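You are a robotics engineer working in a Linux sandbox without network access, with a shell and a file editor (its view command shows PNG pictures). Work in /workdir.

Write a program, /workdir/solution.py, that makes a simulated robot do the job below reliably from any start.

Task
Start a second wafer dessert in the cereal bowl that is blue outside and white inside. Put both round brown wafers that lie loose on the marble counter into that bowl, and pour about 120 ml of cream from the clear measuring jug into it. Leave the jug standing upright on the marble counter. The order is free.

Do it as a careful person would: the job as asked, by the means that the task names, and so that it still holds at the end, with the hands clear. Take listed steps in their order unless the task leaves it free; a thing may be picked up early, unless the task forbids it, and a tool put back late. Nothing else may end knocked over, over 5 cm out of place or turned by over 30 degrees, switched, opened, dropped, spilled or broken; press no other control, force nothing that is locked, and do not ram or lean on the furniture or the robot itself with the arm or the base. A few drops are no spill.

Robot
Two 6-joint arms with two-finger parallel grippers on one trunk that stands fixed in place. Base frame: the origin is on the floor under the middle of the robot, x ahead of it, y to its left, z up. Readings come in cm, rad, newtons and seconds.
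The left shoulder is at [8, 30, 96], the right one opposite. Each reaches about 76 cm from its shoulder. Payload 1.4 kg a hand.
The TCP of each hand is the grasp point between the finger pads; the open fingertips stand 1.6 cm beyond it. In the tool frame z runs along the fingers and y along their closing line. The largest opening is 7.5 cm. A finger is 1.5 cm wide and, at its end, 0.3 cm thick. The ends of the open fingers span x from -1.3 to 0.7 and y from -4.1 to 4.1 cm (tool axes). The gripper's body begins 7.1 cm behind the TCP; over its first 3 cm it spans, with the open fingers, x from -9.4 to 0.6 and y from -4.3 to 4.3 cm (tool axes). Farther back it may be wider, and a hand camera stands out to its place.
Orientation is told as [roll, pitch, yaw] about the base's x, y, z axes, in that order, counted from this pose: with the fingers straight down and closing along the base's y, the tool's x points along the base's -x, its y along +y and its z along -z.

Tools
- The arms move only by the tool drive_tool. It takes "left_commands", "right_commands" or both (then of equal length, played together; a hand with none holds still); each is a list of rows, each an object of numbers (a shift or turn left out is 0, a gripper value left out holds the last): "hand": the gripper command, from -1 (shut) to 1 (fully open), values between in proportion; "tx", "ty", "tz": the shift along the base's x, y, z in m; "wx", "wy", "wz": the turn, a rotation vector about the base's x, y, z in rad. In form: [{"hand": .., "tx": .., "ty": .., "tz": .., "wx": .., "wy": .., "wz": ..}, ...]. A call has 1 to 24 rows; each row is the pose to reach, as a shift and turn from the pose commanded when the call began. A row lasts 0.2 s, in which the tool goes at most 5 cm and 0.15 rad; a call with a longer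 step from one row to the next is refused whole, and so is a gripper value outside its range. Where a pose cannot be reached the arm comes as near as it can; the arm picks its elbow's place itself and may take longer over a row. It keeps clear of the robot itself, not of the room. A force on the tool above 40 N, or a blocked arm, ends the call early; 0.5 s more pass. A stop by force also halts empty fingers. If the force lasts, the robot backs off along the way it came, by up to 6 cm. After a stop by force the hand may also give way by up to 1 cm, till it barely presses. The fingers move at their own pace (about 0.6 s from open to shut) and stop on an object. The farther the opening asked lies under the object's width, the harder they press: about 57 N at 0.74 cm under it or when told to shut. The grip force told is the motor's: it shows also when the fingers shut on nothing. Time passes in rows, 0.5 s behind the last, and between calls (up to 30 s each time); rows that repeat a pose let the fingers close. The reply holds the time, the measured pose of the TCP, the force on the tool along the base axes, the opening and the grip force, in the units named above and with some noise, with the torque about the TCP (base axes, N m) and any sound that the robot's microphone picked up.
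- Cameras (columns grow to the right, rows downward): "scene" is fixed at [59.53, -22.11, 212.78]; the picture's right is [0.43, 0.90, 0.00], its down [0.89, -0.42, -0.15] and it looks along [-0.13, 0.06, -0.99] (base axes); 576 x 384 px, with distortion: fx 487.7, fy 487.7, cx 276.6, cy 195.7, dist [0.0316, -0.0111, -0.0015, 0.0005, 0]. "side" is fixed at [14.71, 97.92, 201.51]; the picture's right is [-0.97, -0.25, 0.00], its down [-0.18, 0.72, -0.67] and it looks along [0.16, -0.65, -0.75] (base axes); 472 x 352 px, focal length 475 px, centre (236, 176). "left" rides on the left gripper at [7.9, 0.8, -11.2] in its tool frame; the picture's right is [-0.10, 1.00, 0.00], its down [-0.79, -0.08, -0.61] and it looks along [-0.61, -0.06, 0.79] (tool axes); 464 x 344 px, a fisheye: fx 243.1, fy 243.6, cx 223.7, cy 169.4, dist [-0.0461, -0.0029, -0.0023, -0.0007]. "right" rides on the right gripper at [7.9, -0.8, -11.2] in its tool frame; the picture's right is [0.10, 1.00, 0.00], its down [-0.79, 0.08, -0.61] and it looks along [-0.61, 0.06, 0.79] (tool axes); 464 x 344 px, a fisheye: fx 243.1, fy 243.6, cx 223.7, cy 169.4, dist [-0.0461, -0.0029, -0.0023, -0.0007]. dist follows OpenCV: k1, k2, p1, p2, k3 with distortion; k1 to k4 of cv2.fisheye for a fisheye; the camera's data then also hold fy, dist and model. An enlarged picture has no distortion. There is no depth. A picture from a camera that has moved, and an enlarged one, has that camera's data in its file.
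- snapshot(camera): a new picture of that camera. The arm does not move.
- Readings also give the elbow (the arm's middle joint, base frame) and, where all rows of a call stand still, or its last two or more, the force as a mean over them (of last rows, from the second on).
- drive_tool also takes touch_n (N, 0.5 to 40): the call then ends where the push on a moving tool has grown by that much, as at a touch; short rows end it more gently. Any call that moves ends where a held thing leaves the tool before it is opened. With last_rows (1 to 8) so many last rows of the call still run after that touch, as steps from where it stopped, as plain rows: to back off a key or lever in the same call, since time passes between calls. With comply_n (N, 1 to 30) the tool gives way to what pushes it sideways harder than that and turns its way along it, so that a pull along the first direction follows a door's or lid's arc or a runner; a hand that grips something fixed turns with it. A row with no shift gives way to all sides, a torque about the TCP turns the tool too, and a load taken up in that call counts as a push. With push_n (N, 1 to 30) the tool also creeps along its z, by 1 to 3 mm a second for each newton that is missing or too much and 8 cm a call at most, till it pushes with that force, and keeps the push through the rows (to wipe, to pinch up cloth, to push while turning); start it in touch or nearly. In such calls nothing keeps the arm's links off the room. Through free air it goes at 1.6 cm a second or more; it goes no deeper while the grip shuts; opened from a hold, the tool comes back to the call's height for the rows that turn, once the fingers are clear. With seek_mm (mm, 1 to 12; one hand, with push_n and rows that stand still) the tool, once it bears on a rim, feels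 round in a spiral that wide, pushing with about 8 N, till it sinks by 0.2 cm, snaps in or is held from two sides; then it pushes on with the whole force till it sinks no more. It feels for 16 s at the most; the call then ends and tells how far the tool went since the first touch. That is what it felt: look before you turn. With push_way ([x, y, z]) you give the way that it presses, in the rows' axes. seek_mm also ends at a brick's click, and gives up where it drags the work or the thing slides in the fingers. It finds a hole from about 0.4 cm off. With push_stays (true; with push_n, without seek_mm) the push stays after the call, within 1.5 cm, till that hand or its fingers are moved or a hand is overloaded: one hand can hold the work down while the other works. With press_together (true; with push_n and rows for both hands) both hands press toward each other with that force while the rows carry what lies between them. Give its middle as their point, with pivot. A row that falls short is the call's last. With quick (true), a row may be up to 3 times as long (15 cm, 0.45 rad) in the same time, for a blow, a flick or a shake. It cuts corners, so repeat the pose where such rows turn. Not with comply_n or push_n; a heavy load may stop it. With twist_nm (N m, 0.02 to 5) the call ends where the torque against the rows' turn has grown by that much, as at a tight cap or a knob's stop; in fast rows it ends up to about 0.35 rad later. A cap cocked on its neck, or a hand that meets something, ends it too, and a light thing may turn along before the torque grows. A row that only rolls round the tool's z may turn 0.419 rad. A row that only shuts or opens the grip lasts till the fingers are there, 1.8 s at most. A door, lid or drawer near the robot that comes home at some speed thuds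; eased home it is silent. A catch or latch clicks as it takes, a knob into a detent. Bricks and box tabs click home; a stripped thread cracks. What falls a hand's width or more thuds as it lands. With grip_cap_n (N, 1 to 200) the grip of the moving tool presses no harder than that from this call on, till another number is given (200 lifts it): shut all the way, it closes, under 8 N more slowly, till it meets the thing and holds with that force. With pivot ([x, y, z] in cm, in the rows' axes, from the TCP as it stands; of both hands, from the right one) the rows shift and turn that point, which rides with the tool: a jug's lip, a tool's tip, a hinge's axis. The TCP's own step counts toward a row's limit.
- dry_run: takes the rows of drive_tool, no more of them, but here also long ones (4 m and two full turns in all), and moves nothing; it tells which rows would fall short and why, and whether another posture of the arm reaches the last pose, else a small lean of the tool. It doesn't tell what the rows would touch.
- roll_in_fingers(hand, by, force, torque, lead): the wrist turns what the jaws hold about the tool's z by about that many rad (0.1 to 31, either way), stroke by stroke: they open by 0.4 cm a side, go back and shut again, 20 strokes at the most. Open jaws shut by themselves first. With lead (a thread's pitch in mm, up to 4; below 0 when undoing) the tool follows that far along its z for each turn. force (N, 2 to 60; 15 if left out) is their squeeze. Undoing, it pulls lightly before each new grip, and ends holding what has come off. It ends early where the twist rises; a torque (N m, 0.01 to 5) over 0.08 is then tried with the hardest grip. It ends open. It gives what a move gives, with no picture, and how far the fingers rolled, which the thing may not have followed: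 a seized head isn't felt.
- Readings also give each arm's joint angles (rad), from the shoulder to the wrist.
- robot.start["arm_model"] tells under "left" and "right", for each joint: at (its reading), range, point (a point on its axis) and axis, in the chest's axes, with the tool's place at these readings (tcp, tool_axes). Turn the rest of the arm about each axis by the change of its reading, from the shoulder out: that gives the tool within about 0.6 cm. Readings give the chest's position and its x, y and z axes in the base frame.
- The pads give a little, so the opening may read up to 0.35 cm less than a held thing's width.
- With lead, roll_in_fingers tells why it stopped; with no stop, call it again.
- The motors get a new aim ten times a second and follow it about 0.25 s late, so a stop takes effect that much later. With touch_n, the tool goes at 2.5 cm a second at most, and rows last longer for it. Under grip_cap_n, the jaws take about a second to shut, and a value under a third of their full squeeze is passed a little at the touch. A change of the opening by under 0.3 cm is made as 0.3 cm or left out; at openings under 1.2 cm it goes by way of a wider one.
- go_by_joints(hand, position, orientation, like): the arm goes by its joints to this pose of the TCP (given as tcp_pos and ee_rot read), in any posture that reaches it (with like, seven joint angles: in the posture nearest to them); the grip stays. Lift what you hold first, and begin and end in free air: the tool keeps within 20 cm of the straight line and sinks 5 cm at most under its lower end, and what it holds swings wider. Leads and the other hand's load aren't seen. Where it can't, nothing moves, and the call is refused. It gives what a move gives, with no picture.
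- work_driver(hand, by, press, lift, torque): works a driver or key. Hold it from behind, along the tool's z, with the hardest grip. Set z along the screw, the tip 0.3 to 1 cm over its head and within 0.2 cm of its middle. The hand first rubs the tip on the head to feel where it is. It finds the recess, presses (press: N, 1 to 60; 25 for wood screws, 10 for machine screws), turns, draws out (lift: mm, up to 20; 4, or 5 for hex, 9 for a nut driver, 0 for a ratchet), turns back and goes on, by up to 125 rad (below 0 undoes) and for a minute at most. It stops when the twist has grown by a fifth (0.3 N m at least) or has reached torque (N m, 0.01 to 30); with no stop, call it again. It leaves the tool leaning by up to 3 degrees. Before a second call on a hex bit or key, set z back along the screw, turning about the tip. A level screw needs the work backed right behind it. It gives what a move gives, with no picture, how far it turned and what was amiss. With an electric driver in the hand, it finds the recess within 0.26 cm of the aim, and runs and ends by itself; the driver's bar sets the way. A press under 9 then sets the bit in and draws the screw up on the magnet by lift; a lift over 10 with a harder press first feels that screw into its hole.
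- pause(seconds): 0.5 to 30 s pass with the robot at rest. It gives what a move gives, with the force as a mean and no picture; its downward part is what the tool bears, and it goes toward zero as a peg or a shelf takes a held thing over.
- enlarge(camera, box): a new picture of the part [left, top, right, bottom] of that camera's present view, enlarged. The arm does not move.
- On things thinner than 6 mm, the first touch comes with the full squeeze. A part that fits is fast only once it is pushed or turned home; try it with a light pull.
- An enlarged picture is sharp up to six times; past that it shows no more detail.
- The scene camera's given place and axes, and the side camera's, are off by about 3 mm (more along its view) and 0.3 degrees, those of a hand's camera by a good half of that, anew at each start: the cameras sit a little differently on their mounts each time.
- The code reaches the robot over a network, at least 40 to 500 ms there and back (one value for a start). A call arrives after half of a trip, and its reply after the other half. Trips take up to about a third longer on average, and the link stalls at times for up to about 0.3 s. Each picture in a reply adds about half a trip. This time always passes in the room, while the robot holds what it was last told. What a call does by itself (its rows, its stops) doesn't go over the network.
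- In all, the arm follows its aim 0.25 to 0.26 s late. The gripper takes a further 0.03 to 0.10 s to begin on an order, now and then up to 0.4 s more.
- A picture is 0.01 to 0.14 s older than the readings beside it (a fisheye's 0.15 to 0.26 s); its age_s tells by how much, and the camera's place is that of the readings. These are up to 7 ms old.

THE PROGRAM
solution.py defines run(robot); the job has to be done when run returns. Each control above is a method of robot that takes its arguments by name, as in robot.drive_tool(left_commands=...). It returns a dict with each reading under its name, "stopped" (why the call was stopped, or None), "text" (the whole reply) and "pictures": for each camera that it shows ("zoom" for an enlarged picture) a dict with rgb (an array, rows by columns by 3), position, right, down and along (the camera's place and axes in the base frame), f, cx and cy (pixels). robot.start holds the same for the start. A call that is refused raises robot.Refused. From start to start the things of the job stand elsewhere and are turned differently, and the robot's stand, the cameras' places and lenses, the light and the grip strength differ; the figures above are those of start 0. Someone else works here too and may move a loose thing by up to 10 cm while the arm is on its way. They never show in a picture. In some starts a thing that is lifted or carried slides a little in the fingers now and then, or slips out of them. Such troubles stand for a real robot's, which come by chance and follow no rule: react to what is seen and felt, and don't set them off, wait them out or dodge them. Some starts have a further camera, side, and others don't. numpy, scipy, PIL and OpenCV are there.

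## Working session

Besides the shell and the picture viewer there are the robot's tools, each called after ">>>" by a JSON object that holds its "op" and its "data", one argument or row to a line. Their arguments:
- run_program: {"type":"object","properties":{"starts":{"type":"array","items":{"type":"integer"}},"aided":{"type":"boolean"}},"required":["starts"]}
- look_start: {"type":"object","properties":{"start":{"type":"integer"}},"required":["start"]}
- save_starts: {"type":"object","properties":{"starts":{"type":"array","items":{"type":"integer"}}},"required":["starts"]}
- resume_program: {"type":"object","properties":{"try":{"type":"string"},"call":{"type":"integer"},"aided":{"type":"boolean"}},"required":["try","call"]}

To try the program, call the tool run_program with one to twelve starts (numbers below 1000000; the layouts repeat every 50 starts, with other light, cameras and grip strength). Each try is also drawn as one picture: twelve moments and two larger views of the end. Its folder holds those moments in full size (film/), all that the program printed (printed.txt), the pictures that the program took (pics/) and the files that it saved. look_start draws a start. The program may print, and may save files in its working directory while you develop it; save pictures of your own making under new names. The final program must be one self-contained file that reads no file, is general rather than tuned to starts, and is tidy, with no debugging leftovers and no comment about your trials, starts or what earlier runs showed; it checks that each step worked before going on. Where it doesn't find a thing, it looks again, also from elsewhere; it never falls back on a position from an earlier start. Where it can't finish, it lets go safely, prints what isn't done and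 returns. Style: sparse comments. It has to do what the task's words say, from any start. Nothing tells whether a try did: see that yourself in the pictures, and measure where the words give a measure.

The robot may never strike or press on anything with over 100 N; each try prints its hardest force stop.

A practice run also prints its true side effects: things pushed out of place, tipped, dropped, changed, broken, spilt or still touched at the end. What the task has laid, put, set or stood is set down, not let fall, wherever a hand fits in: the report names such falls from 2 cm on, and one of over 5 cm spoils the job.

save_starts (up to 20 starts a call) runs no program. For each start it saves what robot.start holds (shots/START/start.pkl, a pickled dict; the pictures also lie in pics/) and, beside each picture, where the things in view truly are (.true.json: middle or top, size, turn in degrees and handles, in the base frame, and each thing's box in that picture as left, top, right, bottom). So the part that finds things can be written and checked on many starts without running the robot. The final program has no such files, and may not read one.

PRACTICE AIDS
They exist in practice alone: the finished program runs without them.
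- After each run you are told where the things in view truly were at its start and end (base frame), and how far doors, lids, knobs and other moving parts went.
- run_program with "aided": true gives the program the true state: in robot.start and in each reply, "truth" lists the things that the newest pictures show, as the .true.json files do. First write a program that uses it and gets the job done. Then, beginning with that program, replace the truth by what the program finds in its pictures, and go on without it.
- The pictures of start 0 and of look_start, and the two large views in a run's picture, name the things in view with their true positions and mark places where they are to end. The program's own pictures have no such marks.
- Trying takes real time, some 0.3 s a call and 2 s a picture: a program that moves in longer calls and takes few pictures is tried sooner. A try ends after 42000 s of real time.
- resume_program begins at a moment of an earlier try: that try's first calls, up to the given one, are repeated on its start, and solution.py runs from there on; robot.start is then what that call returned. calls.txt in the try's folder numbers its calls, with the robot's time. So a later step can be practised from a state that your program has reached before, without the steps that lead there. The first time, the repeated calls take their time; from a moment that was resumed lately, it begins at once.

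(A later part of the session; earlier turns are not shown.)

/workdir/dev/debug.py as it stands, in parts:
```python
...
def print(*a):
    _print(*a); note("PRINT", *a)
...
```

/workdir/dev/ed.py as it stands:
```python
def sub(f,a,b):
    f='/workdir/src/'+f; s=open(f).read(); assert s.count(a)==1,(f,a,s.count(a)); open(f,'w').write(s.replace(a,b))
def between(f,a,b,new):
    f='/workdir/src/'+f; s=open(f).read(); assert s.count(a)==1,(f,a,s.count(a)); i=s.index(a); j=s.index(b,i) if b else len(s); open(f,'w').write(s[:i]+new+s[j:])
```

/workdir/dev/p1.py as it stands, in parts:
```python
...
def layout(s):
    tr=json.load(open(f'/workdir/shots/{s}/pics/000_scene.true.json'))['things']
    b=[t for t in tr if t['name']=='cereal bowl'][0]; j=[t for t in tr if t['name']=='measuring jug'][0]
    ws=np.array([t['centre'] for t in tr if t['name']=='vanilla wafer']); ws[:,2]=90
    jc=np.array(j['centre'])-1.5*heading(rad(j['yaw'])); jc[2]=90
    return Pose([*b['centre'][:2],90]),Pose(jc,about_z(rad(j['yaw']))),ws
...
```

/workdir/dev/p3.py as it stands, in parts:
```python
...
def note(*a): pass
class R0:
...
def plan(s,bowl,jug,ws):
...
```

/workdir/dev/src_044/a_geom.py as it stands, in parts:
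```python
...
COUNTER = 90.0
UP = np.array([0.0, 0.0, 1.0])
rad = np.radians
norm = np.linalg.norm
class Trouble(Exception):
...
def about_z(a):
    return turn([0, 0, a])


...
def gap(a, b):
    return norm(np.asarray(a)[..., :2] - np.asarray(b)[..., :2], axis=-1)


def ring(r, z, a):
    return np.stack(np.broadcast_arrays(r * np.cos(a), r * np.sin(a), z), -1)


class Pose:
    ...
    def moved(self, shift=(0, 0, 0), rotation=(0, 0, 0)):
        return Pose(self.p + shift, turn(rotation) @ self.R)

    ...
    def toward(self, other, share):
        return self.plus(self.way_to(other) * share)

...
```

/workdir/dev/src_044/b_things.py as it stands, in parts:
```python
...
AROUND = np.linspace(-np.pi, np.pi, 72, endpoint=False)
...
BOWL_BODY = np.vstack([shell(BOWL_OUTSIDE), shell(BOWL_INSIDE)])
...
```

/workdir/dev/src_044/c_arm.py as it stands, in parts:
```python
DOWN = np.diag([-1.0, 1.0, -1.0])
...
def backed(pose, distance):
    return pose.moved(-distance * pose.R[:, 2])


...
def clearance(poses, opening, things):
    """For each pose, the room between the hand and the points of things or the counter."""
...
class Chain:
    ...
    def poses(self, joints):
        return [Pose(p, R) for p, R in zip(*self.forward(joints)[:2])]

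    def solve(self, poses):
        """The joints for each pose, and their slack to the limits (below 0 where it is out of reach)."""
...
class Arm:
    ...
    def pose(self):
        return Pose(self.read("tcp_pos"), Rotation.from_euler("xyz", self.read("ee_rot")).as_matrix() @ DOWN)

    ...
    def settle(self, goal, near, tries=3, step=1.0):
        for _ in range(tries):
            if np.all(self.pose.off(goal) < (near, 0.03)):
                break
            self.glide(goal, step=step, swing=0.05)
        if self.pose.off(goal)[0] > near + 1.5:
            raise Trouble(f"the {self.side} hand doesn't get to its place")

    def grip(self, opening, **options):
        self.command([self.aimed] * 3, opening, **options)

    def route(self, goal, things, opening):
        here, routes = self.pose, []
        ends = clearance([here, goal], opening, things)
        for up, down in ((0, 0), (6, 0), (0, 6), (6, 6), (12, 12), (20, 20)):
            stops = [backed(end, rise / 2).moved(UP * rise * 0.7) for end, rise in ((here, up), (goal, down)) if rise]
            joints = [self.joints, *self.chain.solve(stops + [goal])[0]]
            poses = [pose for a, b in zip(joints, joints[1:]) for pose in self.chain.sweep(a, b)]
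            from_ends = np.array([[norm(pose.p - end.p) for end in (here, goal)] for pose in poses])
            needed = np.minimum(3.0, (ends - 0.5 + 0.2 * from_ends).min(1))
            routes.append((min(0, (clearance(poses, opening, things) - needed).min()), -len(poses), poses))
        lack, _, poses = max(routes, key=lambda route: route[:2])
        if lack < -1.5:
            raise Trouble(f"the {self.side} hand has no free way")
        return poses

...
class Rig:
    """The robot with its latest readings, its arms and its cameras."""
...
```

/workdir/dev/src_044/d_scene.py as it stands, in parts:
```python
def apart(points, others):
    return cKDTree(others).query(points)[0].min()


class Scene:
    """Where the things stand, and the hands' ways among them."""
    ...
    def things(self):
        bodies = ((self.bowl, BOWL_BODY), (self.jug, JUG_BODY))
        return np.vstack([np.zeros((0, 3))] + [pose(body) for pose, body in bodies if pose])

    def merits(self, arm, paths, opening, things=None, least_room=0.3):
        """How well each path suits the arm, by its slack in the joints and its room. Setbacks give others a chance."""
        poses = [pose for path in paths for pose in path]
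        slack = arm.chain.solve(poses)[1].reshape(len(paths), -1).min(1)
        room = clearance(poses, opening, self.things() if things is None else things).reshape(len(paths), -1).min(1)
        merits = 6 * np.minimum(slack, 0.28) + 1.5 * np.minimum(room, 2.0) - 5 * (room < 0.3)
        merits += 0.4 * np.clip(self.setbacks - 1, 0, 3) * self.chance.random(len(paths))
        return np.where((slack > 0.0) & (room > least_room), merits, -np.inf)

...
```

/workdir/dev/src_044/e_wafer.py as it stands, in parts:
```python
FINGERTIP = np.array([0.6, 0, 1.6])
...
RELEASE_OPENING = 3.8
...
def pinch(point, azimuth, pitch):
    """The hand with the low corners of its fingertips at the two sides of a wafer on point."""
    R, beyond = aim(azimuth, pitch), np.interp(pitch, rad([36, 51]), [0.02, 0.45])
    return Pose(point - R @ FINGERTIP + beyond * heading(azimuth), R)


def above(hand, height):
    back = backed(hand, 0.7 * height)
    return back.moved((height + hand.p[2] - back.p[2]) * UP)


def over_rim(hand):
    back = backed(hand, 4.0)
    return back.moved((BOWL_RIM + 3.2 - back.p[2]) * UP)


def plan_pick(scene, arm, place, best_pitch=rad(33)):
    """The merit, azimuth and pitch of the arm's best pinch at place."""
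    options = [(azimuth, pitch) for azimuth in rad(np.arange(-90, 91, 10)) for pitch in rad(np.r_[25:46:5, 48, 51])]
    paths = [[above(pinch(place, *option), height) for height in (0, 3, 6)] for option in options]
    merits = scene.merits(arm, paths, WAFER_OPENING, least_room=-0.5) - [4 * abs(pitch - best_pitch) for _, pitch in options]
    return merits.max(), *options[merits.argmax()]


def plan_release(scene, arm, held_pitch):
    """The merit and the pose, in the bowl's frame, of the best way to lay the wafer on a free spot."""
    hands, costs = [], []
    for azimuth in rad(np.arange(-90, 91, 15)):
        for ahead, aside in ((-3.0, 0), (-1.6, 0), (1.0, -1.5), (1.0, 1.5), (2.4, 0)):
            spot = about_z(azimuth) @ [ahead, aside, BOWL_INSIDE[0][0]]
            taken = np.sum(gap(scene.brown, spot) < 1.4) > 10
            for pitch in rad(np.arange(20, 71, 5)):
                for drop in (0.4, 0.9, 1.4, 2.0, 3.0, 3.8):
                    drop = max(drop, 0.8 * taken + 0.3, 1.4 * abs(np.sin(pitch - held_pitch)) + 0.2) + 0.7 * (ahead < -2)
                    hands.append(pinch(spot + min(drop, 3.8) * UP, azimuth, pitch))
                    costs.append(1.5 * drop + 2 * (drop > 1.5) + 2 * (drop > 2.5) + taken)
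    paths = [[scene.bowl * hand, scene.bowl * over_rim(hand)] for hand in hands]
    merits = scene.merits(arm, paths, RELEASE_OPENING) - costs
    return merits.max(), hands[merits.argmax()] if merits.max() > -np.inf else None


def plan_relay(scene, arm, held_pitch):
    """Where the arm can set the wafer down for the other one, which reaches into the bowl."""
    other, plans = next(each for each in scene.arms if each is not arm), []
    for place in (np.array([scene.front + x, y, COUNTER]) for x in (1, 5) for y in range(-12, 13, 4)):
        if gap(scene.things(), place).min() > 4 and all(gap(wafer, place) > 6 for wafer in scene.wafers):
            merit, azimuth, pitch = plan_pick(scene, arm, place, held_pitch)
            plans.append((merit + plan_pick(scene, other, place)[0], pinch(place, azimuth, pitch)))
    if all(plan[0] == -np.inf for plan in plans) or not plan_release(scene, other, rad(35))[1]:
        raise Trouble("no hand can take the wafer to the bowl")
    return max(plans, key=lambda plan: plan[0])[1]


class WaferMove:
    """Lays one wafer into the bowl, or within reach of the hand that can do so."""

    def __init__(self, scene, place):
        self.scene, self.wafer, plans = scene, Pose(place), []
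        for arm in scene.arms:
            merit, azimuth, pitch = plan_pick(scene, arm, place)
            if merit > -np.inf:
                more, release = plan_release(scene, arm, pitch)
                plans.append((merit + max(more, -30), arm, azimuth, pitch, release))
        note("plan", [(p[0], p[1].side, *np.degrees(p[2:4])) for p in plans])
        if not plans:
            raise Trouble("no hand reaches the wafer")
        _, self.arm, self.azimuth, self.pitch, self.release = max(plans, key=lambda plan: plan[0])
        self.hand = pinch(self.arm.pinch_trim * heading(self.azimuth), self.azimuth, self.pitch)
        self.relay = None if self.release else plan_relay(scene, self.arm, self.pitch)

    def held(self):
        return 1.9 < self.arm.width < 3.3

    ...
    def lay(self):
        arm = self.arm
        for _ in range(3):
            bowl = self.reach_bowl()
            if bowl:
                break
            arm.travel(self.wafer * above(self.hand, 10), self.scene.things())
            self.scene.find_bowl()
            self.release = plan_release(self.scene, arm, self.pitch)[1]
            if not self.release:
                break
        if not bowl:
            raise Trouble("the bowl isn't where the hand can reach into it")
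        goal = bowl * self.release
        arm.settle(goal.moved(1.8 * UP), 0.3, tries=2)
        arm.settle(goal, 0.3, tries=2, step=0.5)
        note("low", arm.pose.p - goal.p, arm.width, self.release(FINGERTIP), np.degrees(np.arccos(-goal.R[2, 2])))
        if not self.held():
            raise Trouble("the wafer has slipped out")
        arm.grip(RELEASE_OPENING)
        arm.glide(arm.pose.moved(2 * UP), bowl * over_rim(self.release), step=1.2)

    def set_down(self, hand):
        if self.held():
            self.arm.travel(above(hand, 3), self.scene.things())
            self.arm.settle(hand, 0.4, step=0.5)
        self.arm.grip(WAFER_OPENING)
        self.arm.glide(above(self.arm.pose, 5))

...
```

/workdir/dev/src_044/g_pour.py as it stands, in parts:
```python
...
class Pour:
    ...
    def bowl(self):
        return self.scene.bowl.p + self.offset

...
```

```bash
cd /workdir/dev; cat > p10.py <<'E'
from p3 import *
sc=Scene(Rig(R0(39))); arm=sc.arms[0]
print(sorted((round(layout(s)[0].p[0],1),round(layout(s)[0].p[1],1),s) for s in range(40))[-12:])
opts=[(az,ah,asd,p,d) for az in range(-90,31,15) for ah,asd in ((-3,0),(-1.6,0),(0,0),(1,-1.5),(1,1.5),(1.2,0),(2.4,0)) for p in range(20,76,5) for d in (0.4,0.9,1.4,2,3,3.8,4.4)]
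hands=[pinch(about_z(rad(az))@[ah,asd,.75+d+0.7*(ah<-2)],rad(az),rad(p)) for az,ah,asd,p,d in opts]
room=np.minimum(clearance([Pose([0,0,90])*h for h in hands],RELEASE_OPENING,Pose([0,0,90])(BOWL_BODY)),9)
keep=np.flatnonzero(room>.3)
for b in [(52,0),(56,-3),(58,-4),(60,0),(62,0),(64.6,0),(67,0),(67,5),(69.3,9.8),(70,4)]:
    B=Pose([*b,90]); sl=np.minimum(arm.chain.solve([B*hands[i] for i in keep])[1],arm.chain.solve([B*over_rim(hands[i]) for i in keep])[1])
    o=f'{b}: '
    for s,r in ((0,.3),(.2,.8),(.2,1.2),(.3,1.2),(.3,1.6)):
        ok=keep[(sl>s)&(room[keep]>r)]
        if len(ok):
            i=min(ok,key=lambda i:(opts[i][4]+.7*(opts[i][1]<-2),-room[i])); o+=f'{opts[i]} '
        else: o+='-- '
    print(o)
E
python3 p10.py
```

```text
[(np.float64(58.0), np.float64(2.9), 0), (np.float64(58.1), np.float64(8.9), 10), (np.float64(58.2), np.float64(-3.6), 15), (np.float64(58.5), np.float64(-6.4), 1), (np.float64(64.6), np.float64(0.2), 39), (np.float64(66.0), np.float64(12.0), 18), (np.float64(66.3), np.float64(4.3), 14), (np.float64(66.4), np.float64(9.4), 7), (np.float64(66.7), np.float64(10.6), 4), (np.float64(66.8), np.float64(2.4), 29), (np.float64(68.1), np.float64(-0.3), 16), (np.float64(69.3), np.float64(9.8), 6)]
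(52, 0): (-30, 0, 0, 30, 0.4) (-45, 0, 0, 35, 0.4) (-45, 0, 0, 35, 0.4) (-45, 0, 0, 35, 0.4) (-45, 0, 0, 35, 0.4) 
(56, -3): (-45, 1.2, 0, 45, 0.4) (-45, 1.2, 0, 45, 0.4) (-45, 1.2, 0, 45, 0.4) (-45, 1.2, 0, 45, 0.4) (-30, 1.2, 0, 45, 0.9) 
(58, -4): (-45, 1.2, 0, 45, 0.4) (-30, 2.4, 0, 50, 0.4) (-30, 2.4, 0, 50, 0.9) (-30, 2.4, 0, 50, 0.9) (-30, 2.4, 0, 50, 1.4) 
(60, 0): (-45, 1.2, 0, 45, 0.4) (-30, 1.2, 0, 45, 0.4) (-30, 1.2, 0, 45, 0.4) (-30, 2.4, 0, 50, 0.9) (-30, 2.4, 0, 50, 1.4) 
(62, 0): (-30, 2.4, 0, 50, 0.4) (-30, 1.2, 0, 50, 0.4) (-30, 1.2, 0, 50, 0.9) (-30, 1.2, 0, 50, 0.9) (-45, 2.4, 0, 55, 2) 
(64.6, 0): (-15, 2.4, 0, 55, 0.4) (-30, 1.2, 0, 55, 1.4) (-30, 1.2, 0, 55, 2) (-30, 2.4, 0, 60, 3) (-30, 2.4, 0, 60, 3) 
(67, 0): (-30, 2.4, 0, 60, 1.4) (-30, 0, 0, 60, 3) (-30, 0, 0, 60, 3.8) (-30, 0, 0, 60, 3.8) (-30, 0, 0, 60, 3.8) 
(67, 5): (-15, 2.4, 0, 55, 0.4) (-30, 1.2, 0, 55, 1.4) (-30, 1.2, 0, 55, 2) (-15, 0, 0, 55, 3) (-30, 1.2, 0, 60, 3.8) 
(69.3, 9.8): (-30, 1.2, 0, 55, 0.9) (-30, 2.4, 0, 60, 2) (-15, 2.4, 0, 60, 3) (-30, 1.2, 0, 60, 3) (-30, 1.2, 0, 60, 3.8) 
(70, 4): (-15, 1.2, 0, 60, 2) (-30, -3, 0, 55, 3) (-15, 1.2, 0, 65, 3.8) (-30, 0, 0, 65, 4.4) (-30, 0, 0, 65, 4.4) 
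```

```bash
cd /workdir; cat dev/pp.sh; for s in 223 236 238; do echo == $s; sh dev/pp.sh 044_start$s | tail -16 | cut -c1-150; grep "state" runs/044_start$s/log.txt | tail -1; done
```

```text
#!/bin/sh
# pour digest
grep -h " tilt \| P \| B \| U \|state\|PRINT\|TEXT\|bar " runs/$1/log.txt | grep -v TRUE | awk '{ if ($3=="B") {b=$4" "$5} else if ($3=="tilt") {t=$0; sub(/^[^ ]* [^ ]* tilt /,"",t); sub(/dq.*/,"",t)} else if ($3=="P") {p=$0; sub(/^[^ ]* /,"",p); print p,"("b")",t; b=""} else print }' | tr -s ' ' | cut -c1-230
== 223
t191 P B 19.29 J T F [19.63 18.8 0. ] -> 19.29 = 13.36 rate 3.52 (1.16 0.35/26) 0.90 61.39 lip [ 0.33 -2.69 11.15] dz -0.54 sag [-2.47 3.76 0. ] lead 
t192 P B 32.39 J T F [38.38 35.35 18.64] -> 32.39 = 30.13 rate 7.40 (1.42 0.49/24) 0.89 61.91 lip [ 0.42 -2.73 11.17] dz -0.57 sag [-2.57 3.94 0. ] le
t193 P B 41.51 J T F [46.01 41.82 39.75] -> 41.51 = 43.30 rate 9.41 (1.58 0.43/54) 0.56 62.25 lip [ 0.58 -2.62 11.14] dz -0.59 sag [-2.57 3.94 0. ] le
t195 P B 56.65 J T F [51.23 54.22 55.54] -> 56.65 = 55.26 rate 8.90 (1.82 0.42/38) 0.39 62.84 lip [ 0.44 -2.66 11.02] dz -0.57 sag [-2.57 3.94 0. ] le
t196 P B 70.66 J T F [67.63 53.88 66.82] -> 70.66 = 69.79 rate 9.99 (2.02 0.45/34) 0.43 62.97 lip [ 0.46 -2.68 10.94] dz -0.73 sag [-2.57 3.94 0. ] le
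t197 P B 75.12 J T F [71.63 75.12 83.78] -> 75.12 = 78.39 rate 8.60 (2.08 0.41/39) 0.21 63.55 lip [ 0.39 -2.69 10.75] dz -0.71 sag [-2.57 3.94 0. ] le
t199 P B 75.12 J T F [75.63 76.36 89.57] -> 75.12 = 78.31 rate 4.46 (2.08 0.37/38) 0.22 63.49 lip [ 0.35 -2.66 10.75] dz -0.84 sag [-2.57 3.94 0. ] le
t200 P B 86.01 J T F [83.47 84. 84.11] -> 86.01 = 83.54 rate 3.45 (2.22 0.44/28) 0.57 63.99 lip [ 0.41 -2.72 10.86] dz -0.65 sag [-2.57 3.94 0. ] lead
t201 P B 87.62 J T F [95.96 92.99 88.03] -> 87.62 = 88.22 rate 3.72 (2.24 0.41/28) 0.59 64.25 lip [ 0.49 -2.62 10.99] dz -0.54 sag [-2.57 3.94 0. ] le
t203 P B 90.88 J T F [ 97.73 101.94 93.44] -> 90.88 = 92.32 rate 3.66 (2.28 0.39/36) 0.50 65.08 lip [ 0.34 -2.74 10.64] dz -0.71 sag [-2.57 3.94 0. ] 
t204 P B 104.50 J T F [107. 105.11 97.08] -> 104.50 = 101.00 rate 4.37 (2.44 0.42/47) 0.45 65.51 lip [ 0.27 -2.73 10.59] dz -0.73 sag [-2.57 3.94 0. ]
t205 P B 101.02 J T F [105.47 106.36 107.12] -> 101.02 = 104.05 rate 3.93 (2.40 0.40/33) 0.28 65.49 lip [ 0.23 -2.68 10.7 ] dz -0.68 sag [-2.57 3.94 0
t207 P B 106.26 J T F [109.93 113.48 109.16] -> 106.26 = 106.97 rate 3.15 (2.46 0.44/22) 0.27 66.13 lip [ 0.33 -2.84 10.55] dz -0.67 sag [-2.57 3.94 0
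t208 P B 135.81 J T F [107.55 110.43 111.7 ] -> 135.81 = 127.28 rate 7.24 (2.78 0.33/38) 0.33 66.08 lip [ 0.29 -2.79 10.54] dz -0.79 sag [-2.57 3.94 0
#195 t238 U 165.06 0.25 POURED 134.19
#199 t241 state 2 127.28 [127.28 134.19 126.28]
#199 t241 state 2 127.28 [127.28 134.19 126.28]
== 236
t237 P B 34.60 J T F [42.66 37.61 20.9 ] -> 34.60 = 32.44 rate 7.63 (1.46 0.30/30) 0.86 60.91 lip [ 0.41 -2.64 10.99] dz -0.88 sag [-1.63 1.29 0. ] le
t239 P B 48.86 J T F [50.53 45.42 43.89] -> 48.86 = 49.87 rate 10.20 (1.70 0.36/24) 0.54 61.51 lip [ 0.38 -2.66 11.03] dz -0.73 sag [-1.63 1.29 0. ] l
t240 P B 60.71 J T F [59.78 54.56 64.15] -> 60.71 = 60.82 rate 8.86 (1.88 0.36/24) 0.32 61.63 lip [ 0.44 -2.64 11.16] dz -0.60 sag [-1.63 1.29 0. ] le
t242 P B 70.66 J T F [62.18 64.26 73.23] -> 70.66 = 71.56 rate 8.40 (2.02 0.41/22) 0.43 62.21 lip [ 0.44 -2.64 11.09] dz -0.59 sag [-1.63 1.29 0. ] le
t243 P B 73.62 J T F [74.22 73.82 85. ] -> 73.62 = 76.32 rate 5.72 (2.06 0.36/44) 0.32 62.40 lip [ 0.38 -2.67 11.01] dz -0.65 sag [-1.63 1.29 0. ] lea
t245 P B 78.16 J T F [83.45 68.09 84.32] -> 78.16 = 78.97 rate 3.72 (2.12 0.37/27) 0.49 62.91 lip [ 0.42 -2.75 10.82] dz -0.79 sag [-1.63 1.29 0. ] le
t246 P B 86.01 J T F [91.37 96.88 84.55] -> 86.01 = 84.64 rate 3.39 (2.22 0.34/45) 0.62 62.51 lip [ 0.35 -2.76 11.02] dz -0.67 sag [-1.63 1.29 0. ] le
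t247 P B 92.54 J T F [ 88.78 101.53 89.04] -> 92.54 = 92.09 rate 4.58 (2.30 0.37/39) 0.58 63.73 lip [ 0.31 -2.83 10.69] dz -0.85 sag [-1.63 1.29 0. ] 
t249 P B 106.26 J T F [ 94.15 102.4 98.5 ] -> 106.26 = 104.28 rate 6.53 (2.46 0.41/28) 0.38 64.18 lip [ 0.27 -2.75 10.68] dz -0.79 sag [-1.63 1.29 0. 
t250 P B 99.29 J T F [101.11 105.3 113.42] -> 99.29 = 104.09 rate 3.89 (2.38 0.40/39) 0.05 64.06 lip [ 0.3 -2.79 10.69] dz -0.80 sag [-1.63 1.29 0. ] 
t252 P B 101.02 J T F [106.31 109.77 109.54] -> 101.02 = 102.55 rate 1.32 (2.40 0.37/69) 0.28 64.38 lip [ 0.28 -2.8 10.57] dz -0.88 sag [-1.63 1.29 0.
t253 P B 113.39 J T F [111.12 107.21 104.4 ] -> 113.39 = 108.46 rate 1.65 (2.54 0.40/39) 0.52 64.72 lip [ 0.48 -2.62 10.72] dz -0.75 sag [-1.63 1.29 0
t254 P B 133.89 J T F [100.66 120. 110.93] -> 133.89 = 129.65 rate 8.16 (2.76 0.35/51) 0.45 65.19 lip [ 0.36 -2.74 10.78] dz -0.57 sag [-1.63 1.29 0. 
#226 t288 U 190.90 0.26 POURED 133.91
#230 t292 state 1 130.06 [129.65 133.91 130.06]
#230 t292 PRINT Not done: only 1 of the two wafers got into the bowl.
#230 t292 state 1 130.06 [129.65 133.91 130.06]
== 238
t212 P B 0.00 J T F [9.17 0. 0. ] -> 0.00 = 0.00 rate 0.00 (0.90 0.28/33) 0.90 56.86 lip [ 0.03 -2.65 11.83] dz -0.50 sag [-0.56 3.43 0. ] lead 2.67 
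t214 P B 17.48 J T F [24.01 9.61 0. ] -> 17.48 = 12.23 rate 3.50 (1.12 0.38/30) 0.90 57.95 lip [-0. -2.74 11.38] dz -0.76 sag [-0.41 3.51 0. ] lead 2.
t215 P B 32.39 J T F [42.13 35.48 17.48] -> 32.39 = 29.67 rate 7.64 (1.42 0.36/34) 0.89 58.98 lip [ 0.15 -2.78 11.17] dz -0.88 sag [-0.31 3.32 0. ] le
t216 P B 41.51 J T F [33.52 44.35 38.84] -> 41.51 = 42.96 rate 9.93 (1.58 0.34/22) 0.54 59.44 lip [ 0.17 -2.7 11.28] dz -0.74 sag [-0.31 3.32 0. ] lea
t218 P B 56.65 J T F [54.53 45.55 55.87] -> 56.65 = 55.72 rate 9.60 (1.82 0.28/41) 0.35 59.54 lip [ 0.31 -2.64 11.35] dz -0.69 sag [-0.31 3.32 0. ] le
t219 P B 62.09 J T F [76.31 65.78 68.2 ] -> 62.09 = 63.95 rate 8.20 (1.90 0.36/19) 0.37 60.26 lip [ 0.33 -2.74 11.48] dz -0.38 sag [-0.31 3.32 0. ] le
t220 P B 76.63 J T F [56.24 64.67 73.79] -> 76.63 = 75.56 rate 8.71 (2.10 0.38/20) 0.44 60.39 lip [ 0.26 -2.63 11.31] dz -0.63 sag [-0.31 3.32 0. ] le
t221 P B 84.41 J T F [77.36 84.61 86.01] -> 84.41 = 84.42 rate 7.93 (2.20 0.33/22) 0.24 61.00 lip [ 0.39 -2.74 11.14] dz -0.61 sag [-0.31 3.32 0. ] le
t223 P B 89.24 J T F [87.75 86.82 94.74] -> 89.24 = 91.64 rate 7.22 (2.26 0.36/19) 0.19 61.00 lip [ 0.28 -2.71 11.14] dz -0.71 sag [-0.31 3.32 0. ] le
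t224 P B 97.58 J T F [ 91.5 87.53 100.3 ] -> 97.58 = 97.05 rate 5.45 (2.36 0.36/16) 0.16 61.17 lip [ 0.25 -2.69 11.12] dz -0.70 sag [-0.31 3.32 0. ] l
t225 P B 99.29 J T F [ 96.46 92.82 104.13] -> 99.29 = 100.60 rate 4.19 (2.38 0.37/13) 0.24 61.05 lip [ 0.26 -2.66 11.14] dz -0.72 sag [-0.31 3.32 0. ]
t226 P B 101.02 J T F [100.67 105.11 105.63] -> 101.02 = 102.29 rate 2.98 (2.40 0.34/20) 0.30 61.49 lip [ 0.18 -2.62 11.06] dz -0.69 sag [-0.31 3.32 0
t228 P B 108.02 J T F [104.73 112.02 106.16] -> 108.02 = 106.47 rate 2.63 (2.48 0.38/18) 0.38 62.01 lip [ 0.13 -2.76 10.96] dz -0.72 sag [-0.31 3.32 0
t229 P B 115.20 J T F [123.49 122.78 109.63] -> 115.20 = 114.05 rate 4.42 (2.56 0.39/30) 0.37 62.50 lip [ 0.13 -2.76 10.73] dz -0.89 sag [-0.31 3.32 0
#214 t258 U 251.20 0.23 POURED 107.28
#218 t262 state 2 114.05 [114.05 107.28 117.16]
#218 t262 state 2 114.05 [114.05 107.28 117.16]
```

```bash
cd /workdir; python3 - <<'E'
import sys; sys.path.insert(0,'dev')
from ed import *
sub('d_scene.py','things=None, least_room=0.3):','things=None, least_room=0.3, care=0):')
sub('d_scene.py','''        merits += 0.4 * np.clip''','''        merits -= care * (4 * np.maximum(0.27 - slack, 0) + np.maximum(1.4 - room, 0))
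        merits += 0.4 * np.clip''')
sub('e_wafer.py','((-3.0, 0), (-1.6, 0), (1.0, -1.5), (1.0, 1.5), (2.4, 0))','((-3.0, 0), (-1.6, 0), (0, 0), (1.2, 0), (1.0, -1.5), (1.0, 1.5), (2.4, 0))')
sub('e_wafer.py','scene.merits(arm, paths, RELEASE_OPENING) - costs','scene.merits(arm, paths, RELEASE_OPENING, care=7) - costs')
between('e_wafer.py','def plan_relay','class WaferMove','''def plan_relay(scene, arm, held_pitch, own_merit):
    """Where the arm can set the wafer down for the other one, if that reaches into the bowl much better."""
    other, plans = next(each for each in scene.arms if each is not arm), [(-np.inf, None)]
    if own_merit < 0 and plan_release(scene, other, rad(35))[0] > own_merit + 8:
        for place in (np.array([scene.front + x, y, COUNTER]) for x in (1, 5) for y in range(-12, 13, 4)):
            if gap(scene.things(), place).min() > 4 and all(gap(wafer, place) > 6 for wafer in scene.wafers):
                merit, azimuth, pitch = plan_pick(scene, arm, place, held_pitch)
                plans.append((merit + plan_pick(scene, other, place)[0], pinch(place, azimuth, pitch)))
    return max(plans, key=lambda plan: plan[0])[1]


''')
sub('e_wafer.py','''                more, release = plan_release(scene, arm, pitch)
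                plans.append((merit + max(more, -30), arm, azimuth, pitch, release))''','''                release = plan_release(scene, arm, pitch)
                plans.append((merit + max(release[0], -30), arm, azimuth, pitch, release))''')
sub('e_wafer.py','''        _, self.arm, self.azimuth, self.pitch, self.release = max(''','''        _, self.arm, self.azimuth, self.pitch, (merit, self.release) = max(''')
sub('e_wafer.py','''        self.relay = None if self.release else plan_relay(scene, self.arm, self.pitch)
''','''        self.relay = plan_relay(scene, self.arm, self.pitch, merit)
        if not (self.release or self.relay):
            raise Trouble("no hand can take the wafer to the bowl")
''')
between('e_wafer.py','''        arm.settle(goal.moved(1.8 * UP), 0.3, tries=2)''','    def set_down','''        try:
            arm.settle(goal.moved(1.8 * UP), 0.3)
            arm.settle(goal, 0.3, tries=2, step=0.5)
            note("low", arm.pose.p - goal.p, arm.width, self.release(FINGERTIP), np.degrees(np.arccos(-goal.R[2, 2])))
            if not self.held():
                raise Trouble("the wafer has slipped out")
            arm.grip(RELEASE_OPENING)
        finally:
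            # The shoulder sticks as it turns back, so each stage of the way out is checked.
            for stop in (arm.pose.moved(2.5 * UP), bowl * over_rim(self.release)):
                arm.settle(stop, 0.8, tries=4, step=1.2)
                note("out", arm.pose.p - stop.p)

''')
between('c_arm.py','''        for up, down in ((0, 0), (6, 0)''','''            joints = [self.joints''','''        detours = [[backed(end, rise / 2).moved(UP * rise * 0.7) for end, rise in ((here, up), (goal, down)) if rise]
                   for up, down in ((0, 0), (6, 0), (0, 6), (6, 6), (12, 12), (20, 20))]
        for stop in (here.toward(goal, share) for share in (0.15, 0.4, 0.65)):
            detours.append([stop.moved((max(here.p[2], goal.p[2]) + 0.7 - stop.p[2]) * UP)])
        for stops in detours:
''')
E
cd dev; cat > p11.py <<'E'
from p3 import *
def st(arm,pose):
    q=arm.chain.solve([pose])[0][0]; s=arm.rig.state; P=arm.chain.poses(q[None])[0]
    j=np.array(s[arm.side+'_joint angles'],float); j[arm.chain.live]=q; s[arm.side+'_joint angles']=j
    s[arm.side+'_tcp_pos']=P.p; s[arm.side+'_ee_rot']=Rotation.from_matrix(P.R@DOWN).as_euler('xyz')
for s in map(int,sys.argv[1:]):
    j=Scene(Rig(R0(s))); j.bowl,j.jug,ws=layout(s); j.front=min(w[0] for w in ws); o=f'{s} {j.bowl.p[:2].round(0)}: '; t0=time.time()
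    for w in ws:
        m=WaferMove(j,w); h=m.release; sp=h(FINGERTIP); j.brown=np.vstack([j.brown]+[sp+ring(r,0,AROUND[::3]) for r in (.3,.6,.9,1.1,1.3)])
        sl=m.arm.chain.solve([j.bowl*h,j.bowl*over_rim(h)])[1].min(); rm=clearance([j.bowl*h],3.8,j.things())[0]
        a=(m.wafer*above(m.hand,3)).moved(2*UP); st(m.arm,a); r=m.arm.route(j.bowl*over_rim(h),j.things(),2.7); P=np.array([p([.4,0,1.7]) for p in r])
        o+=f'{m.arm.side[0]}{"R" if m.relay else ""} p{np.degrees(np.arccos(-h.R[2,2])):.0f} {sp[0]:.0f},{sp[1]:.0f} h{sp[2]-.75:.1f} sl{sl:.2f} rm{rm:.1f} back{P[:,0].min()-a([.4,0,1.7])[0]:.1f} top{P[:,2].max()-90:.1f} room{apart(P,j.things()):.1f}; '
    print(o,f'{time.time()-t0:.0f}s',flush=True)
E
python3 p11.py 0 1 3 4 5 6 7 13 14 15 16 18 22 24 27 29 36 39
```

```text
0 [58.  3.]: l p45 1,-0 h0.4 sl0.51 rm1.5 back0.3 top14.8 room3.3; l p40 1,-1 h1.1 sl0.27 rm2.0 back1.0 top9.1 room2.1;  6s
1 [58. -6.]: r p40 1,0 h0.4 sl0.37 rm1.4 back-1.7 top11.5 room2.9; r p40 1,0 h1.1 sl0.37 rm2.0 back-1.6 top14.9 room5.7;  8s
3 [53.  1.]: l p35 0,-0 h0.4 sl0.44 rm1.7 back-3.8 top15.0 room4.7; l p35 0,-0 h1.1 sl0.31 rm2.1 back1.0 top9.1 room2.4;  7s
4 [67. 11.]: l p50 2,-0 h1.4 sl0.27 rm1.6 back-1.1 top11.7 room2.3; l p50 2,-0 h1.1 sl0.28 rm1.4 back-1.0 top11.6 room2.8;  7s
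5 [44. -1.]: l p30 0,-0 h0.4 sl0.45 rm1.7 back-5.9 top15.1 room5.4; r p20 -3,-1 h1.3 sl0.28 rm1.6 back-1.3 top11.7 room2.3;  8s
6 [69. 10.]: l p60 3,-1 h2.0 sl0.28 rm1.0 back1.7 top9.3 room2.6; l p55 0,-0 h3.0 sl0.28 rm1.5 back1.2 top14.6 room3.9;  11s
7 [66.  9.]: l p55 3,-1 h1.4 sl0.37 rm1.4 back1.1 top14.6 room3.4; l p50 2,-0 h1.1 sl0.26 rm1.4 back-0.4 top14.7 room5.7;  6s
13 [50. -0.]: l p30 0,-0 h0.4 sl0.31 rm1.7 back-2.3 top14.8 room4.2; l p35 0,-0 h1.1 sl0.45 rm2.1 back-1.7 top11.6 room2.9;  7s
14 [66.  4.]: l p55 1,-1 h2.0 sl0.27 rm1.3 back-6.8 top9.3 room2.7; l p55 1,-1 h2.0 sl0.27 rm1.3 back-1.0 top11.5 room3.0;  9s
15 [58. -4.]: r p45 1,0 h0.4 sl0.52 rm1.5 back-1.3 top11.4 room2.8; r p40 1,1 h1.1 sl0.29 rm2.0 back1.0 top9.1 room2.1;  7s
16 [68. -0.]: l p65 1,-1 h3.8 sl0.27 rm1.3 back0.8 top9.4 room2.5; r p65 2,0 h3.8 sl0.27 rm1.4 back1.4 top14.4 room3.4;  8s
18 [66. 12.]: l p50 2,-0 h1.4 sl0.39 rm1.6 back-1.1 top11.7 room2.3; l p50 2,-0 h1.1 sl0.41 rm1.4 back-1.7 top11.7 room3.0;  5s
22 [ 51. -11.]: r p35 0,-0 h0.4 sl0.46 rm1.7 back-2.1 top11.4 room2.7; r p30 0,-0 h1.1 sl0.33 rm2.2 back1.7 top9.1 room2.2;  6s
24 [57.  1.]: l p45 1,-0 h0.4 sl0.47 rm1.5 back0.8 top14.8 room3.8; r p50 1,2 h1.4 sl0.37 rm1.6 back-1.5 top14.7 room5.2;  7s
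27 [57.  1.]: l p45 1,-0 h0.4 sl0.48 rm1.5 back-1.8 top14.8 room3.5; r p50 1,2 h1.4 sl0.38 rm1.6 back-1.6 top14.7 room5.5;  5s
29 [67.  2.]: l p60 1,-1 h3.8 sl0.31 rm2.0 back-2.9 top9.3 room2.4; l p55 -1,0 h3.8 sl0.36 rm1.4 back0.9 top14.6 room3.5;  8s
36 [48.  1.]: l p30 0,-0 h0.4 sl0.38 rm1.7 back-5.8 top15.1 room4.7; r p35 0,0 h1.1 sl0.39 rm2.1 back0.3 top9.3 room2.6;  5s
39 [65.  0.]: l p55 1,-1 h1.4 sl0.28 rm0.9 back1.0 top9.3 room2.3; l p55 1,-1 h1.4 sl0.28 rm0.9 back2.0 top9.2 room2.3;  7s
```

```bash
cd /workdir; python3 - <<'E'
import sys; sys.path.insert(0,'dev')
from ed import *
between('c_arm.py','''        for stop in (here.toward(goal, share)''','''        for stops in detours:''','''        detours += [[stop.moved((max(here.p[2], goal.p[2]) + rise - stop.p[2]) * UP) for stop in (here.toward(goal, share), goal)]
                    for share in (0.1, 0.3, 0.55) for rise in (0.7, 2.0)]
''')
sub('c_arm.py','''            routes.append((min(0, (clearance(poses, opening, things) - needed).min()), -len(poses), poses))''','''            length = sum(norm(b.p - a.p) + abs(b.p[2] - a.p[2]) for a, b in zip([here] + poses, poses))
            routes.append((min(0, (clearance(poses, opening, things) - needed).min()), -length, poses))''')
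sub('e_wafer.py','0.8 * taken + 0.3','1.4 * taken')
sub('e_wafer.py','2 * (drop > 2.5) + taken)','2 * (drop > 2.5) + 1.5 * taken + 0.5 * (ahead == 0))')
E
cd dev; python3 p11.py 0 1 3 4 5 6 7 13 14 15 16 18 22 24 27 29 36 39
```

```text
0 [58.  3.]: l p45 1,-0 h0.4 sl0.51 rm1.5 back0.4 top10.5 room3.3; l p35 -1,1 h1.4 sl0.28 rm1.5 back1.6 top9.2 room2.5;  6s
1 [58. -6.]: r p40 1,0 h0.4 sl0.37 rm1.4 back1.0 top9.2 room2.4; r p35 -2,-0 h1.4 sl0.37 rm1.5 back0.9 top9.2 room2.1;  8s
3 [53.  1.]: l p40 1,-1 h0.4 sl0.60 rm1.4 back-0.8 top9.1 room2.4; l p30 -1,1 h0.9 sl0.38 rm1.7 back1.7 top9.2 room2.6;  6s
4 [67. 11.]: l p50 2,-0 h1.4 sl0.27 rm1.6 back1.3 top9.3 room2.5; l p50 2,-0 h1.4 sl0.27 rm1.6 back1.2 top9.3 room2.2;  6s
5 [44. -1.]: l p25 -1,1 h0.4 sl0.37 rm1.6 back-6.9 top9.0 room2.3; r p25 -1,-1 h0.4 sl0.35 rm1.6 back0.3 top9.1 room2.3;  8s
6 [69. 10.]: l p60 3,-1 h2.0 sl0.28 rm1.0 back1.7 top9.5 room2.4; l p55 0,-0 h3.0 sl0.28 rm1.5 back1.3 top9.4 room2.3;  9s
7 [66.  9.]: l p55 3,-1 h1.4 sl0.37 rm1.4 back1.4 top9.4 room2.4; l p55 3,-1 h1.4 sl0.37 rm1.4 back1.2 top10.7 room3.2;  7s
13 [50. -0.]: l p40 1,-1 h0.4 sl0.68 rm1.4 back0.1 top9.1 room2.5; l p30 -1,1 h0.9 sl0.44 rm1.7 back0.5 top9.1 room2.3;  7s
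14 [66.  4.]: l p55 1,-1 h2.0 sl0.27 rm1.3 back-6.8 top9.4 room2.8; l p55 1,-1 h2.0 sl0.27 rm1.3 back2.0 top9.4 room2.3;  8s
15 [58. -4.]: r p45 1,0 h0.4 sl0.52 rm1.5 back1.6 top9.2 room2.6; r p35 -1,-1 h1.4 sl0.29 rm1.5 back0.9 top9.1 room2.4;  6s
16 [68. -0.]: l p65 1,-1 h3.8 sl0.27 rm1.3 back0.8 top9.6 room2.7; r p65 2,0 h3.8 sl0.27 rm1.4 back1.7 top9.6 room2.4;  8s
18 [66. 12.]: l p50 2,-0 h1.4 sl0.39 rm1.6 back0.8 top9.3 room2.1; l p50 2,-0 h1.4 sl0.39 rm1.6 back0.6 top9.3 room2.3;  5s
22 [ 51. -11.]: l p45 1,-1 h0.4 sl0.38 rm1.5 back-1.4 top9.2 room2.4; r p25 -1,-1 h0.4 sl0.40 rm1.6 back0.8 top9.2 room2.4;  6s
24 [57.  1.]: l p45 1,-0 h0.4 sl0.47 rm1.5 back0.9 top9.2 room2.3; r p50 1,2 h1.4 sl0.37 rm1.6 back0.8 top10.6 room3.1;  7s
27 [57.  1.]: l p45 1,-0 h0.4 sl0.48 rm1.5 back0.1 top9.2 room2.3; r p50 1,2 h1.4 sl0.38 rm1.6 back0.8 top10.6 room2.5;  5s
29 [67.  2.]: l p60 1,-1 h3.8 sl0.31 rm2.0 back-2.9 top9.5 room2.8; l p55 -1,0 h3.8 sl0.36 rm1.4 back1.1 top9.4 room2.4;  10s
36 [48.  1.]: l p25 -1,1 h0.4 sl0.34 rm1.6 back-6.8 top9.0 room2.2; r p40 1,0 h0.4 sl0.70 rm1.4 back0.8 top9.3 room2.5;  5s
39 [65.  0.]: l p55 1,-1 h1.4 sl0.28 rm0.9 back0.9 top9.4 room2.4; l p55 1,-1 h1.4 sl0.28 rm0.9 back1.5 top9.4 room2.4;  8s
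```

```bash
cd /workdir; python3 - <<'E'
import sys; sys.path.insert(0,'dev')
from ed import *
sub('d_scene.py','care * (4 * np.maximum','care * (2.5 * np.maximum')
sub('e_wafer.py','care=7','care=12')
sub('e_wafer.py','BOWL_RIM + 3.2','BOWL_RIM + 3.8')
E
cd dev; python3 p11.py 1 4 5 6 14 16 24 29 39; cd ..; sh dev/build.sh; cp -r src dev/src_048
```

```text
1 [58. -6.]: r p40 1,0 h0.4 sl0.33 rm1.4 back1.4 top9.7 room3.0; r p35 -2,-0 h1.4 sl0.33 rm1.5 back0.9 top9.8 room2.7;  7s
4 [67. 11.]: l p50 2,-0 h1.4 sl0.27 rm1.6 back1.3 top9.9 room3.1; l p50 2,-0 h1.4 sl0.27 rm1.6 back1.3 top9.9 room2.8;  5s
5 [44. -1.]: l p25 -1,1 h0.4 sl0.34 rm1.6 back-6.9 top9.6 room2.9; r p25 -1,-1 h0.4 sl0.32 rm1.6 back0.3 top9.7 room2.9;  6s
6 [69. 10.]: l p60 3,-1 h3.0 sl0.24 rm1.9 back1.7 top10.1 room3.0; l p55 0,-0 h3.0 sl0.28 rm1.5 back1.3 top10.0 room2.9;  8s
14 [66.  4.]: l p55 1,-1 h2.0 sl0.27 rm1.3 back-6.8 top10.0 room3.3; l p55 1,-1 h2.0 sl0.27 rm1.3 back1.4 top10.0 room2.9;  8s
16 [68. -0.]: l p65 1,-1 h3.8 sl0.27 rm1.3 back0.8 top10.2 room3.3; r p65 2,0 h3.8 sl0.27 rm1.4 back1.7 top10.2 room3.0;  8s
24 [57.  1.]: l p45 1,-0 h0.4 sl0.43 rm1.5 back0.9 top9.8 room2.9; r p50 1,2 h1.4 sl0.34 rm1.6 back0.8 top9.9 room2.4;  7s
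29 [67.  2.]: l p60 1,-1 h3.8 sl0.31 rm2.0 back-2.9 top10.1 room3.3; l p55 -1,0 h3.8 sl0.36 rm1.4 back1.1 top10.0 room3.0;  8s
39 [65.  0.]: l p55 1,-1 h2.0 sl0.26 rm1.3 back0.9 top10.0 room3.0; l p55 1,-1 h2.0 sl0.26 rm1.3 back2.0 top10.0 room3.1;  7s
1665 solution.py
```

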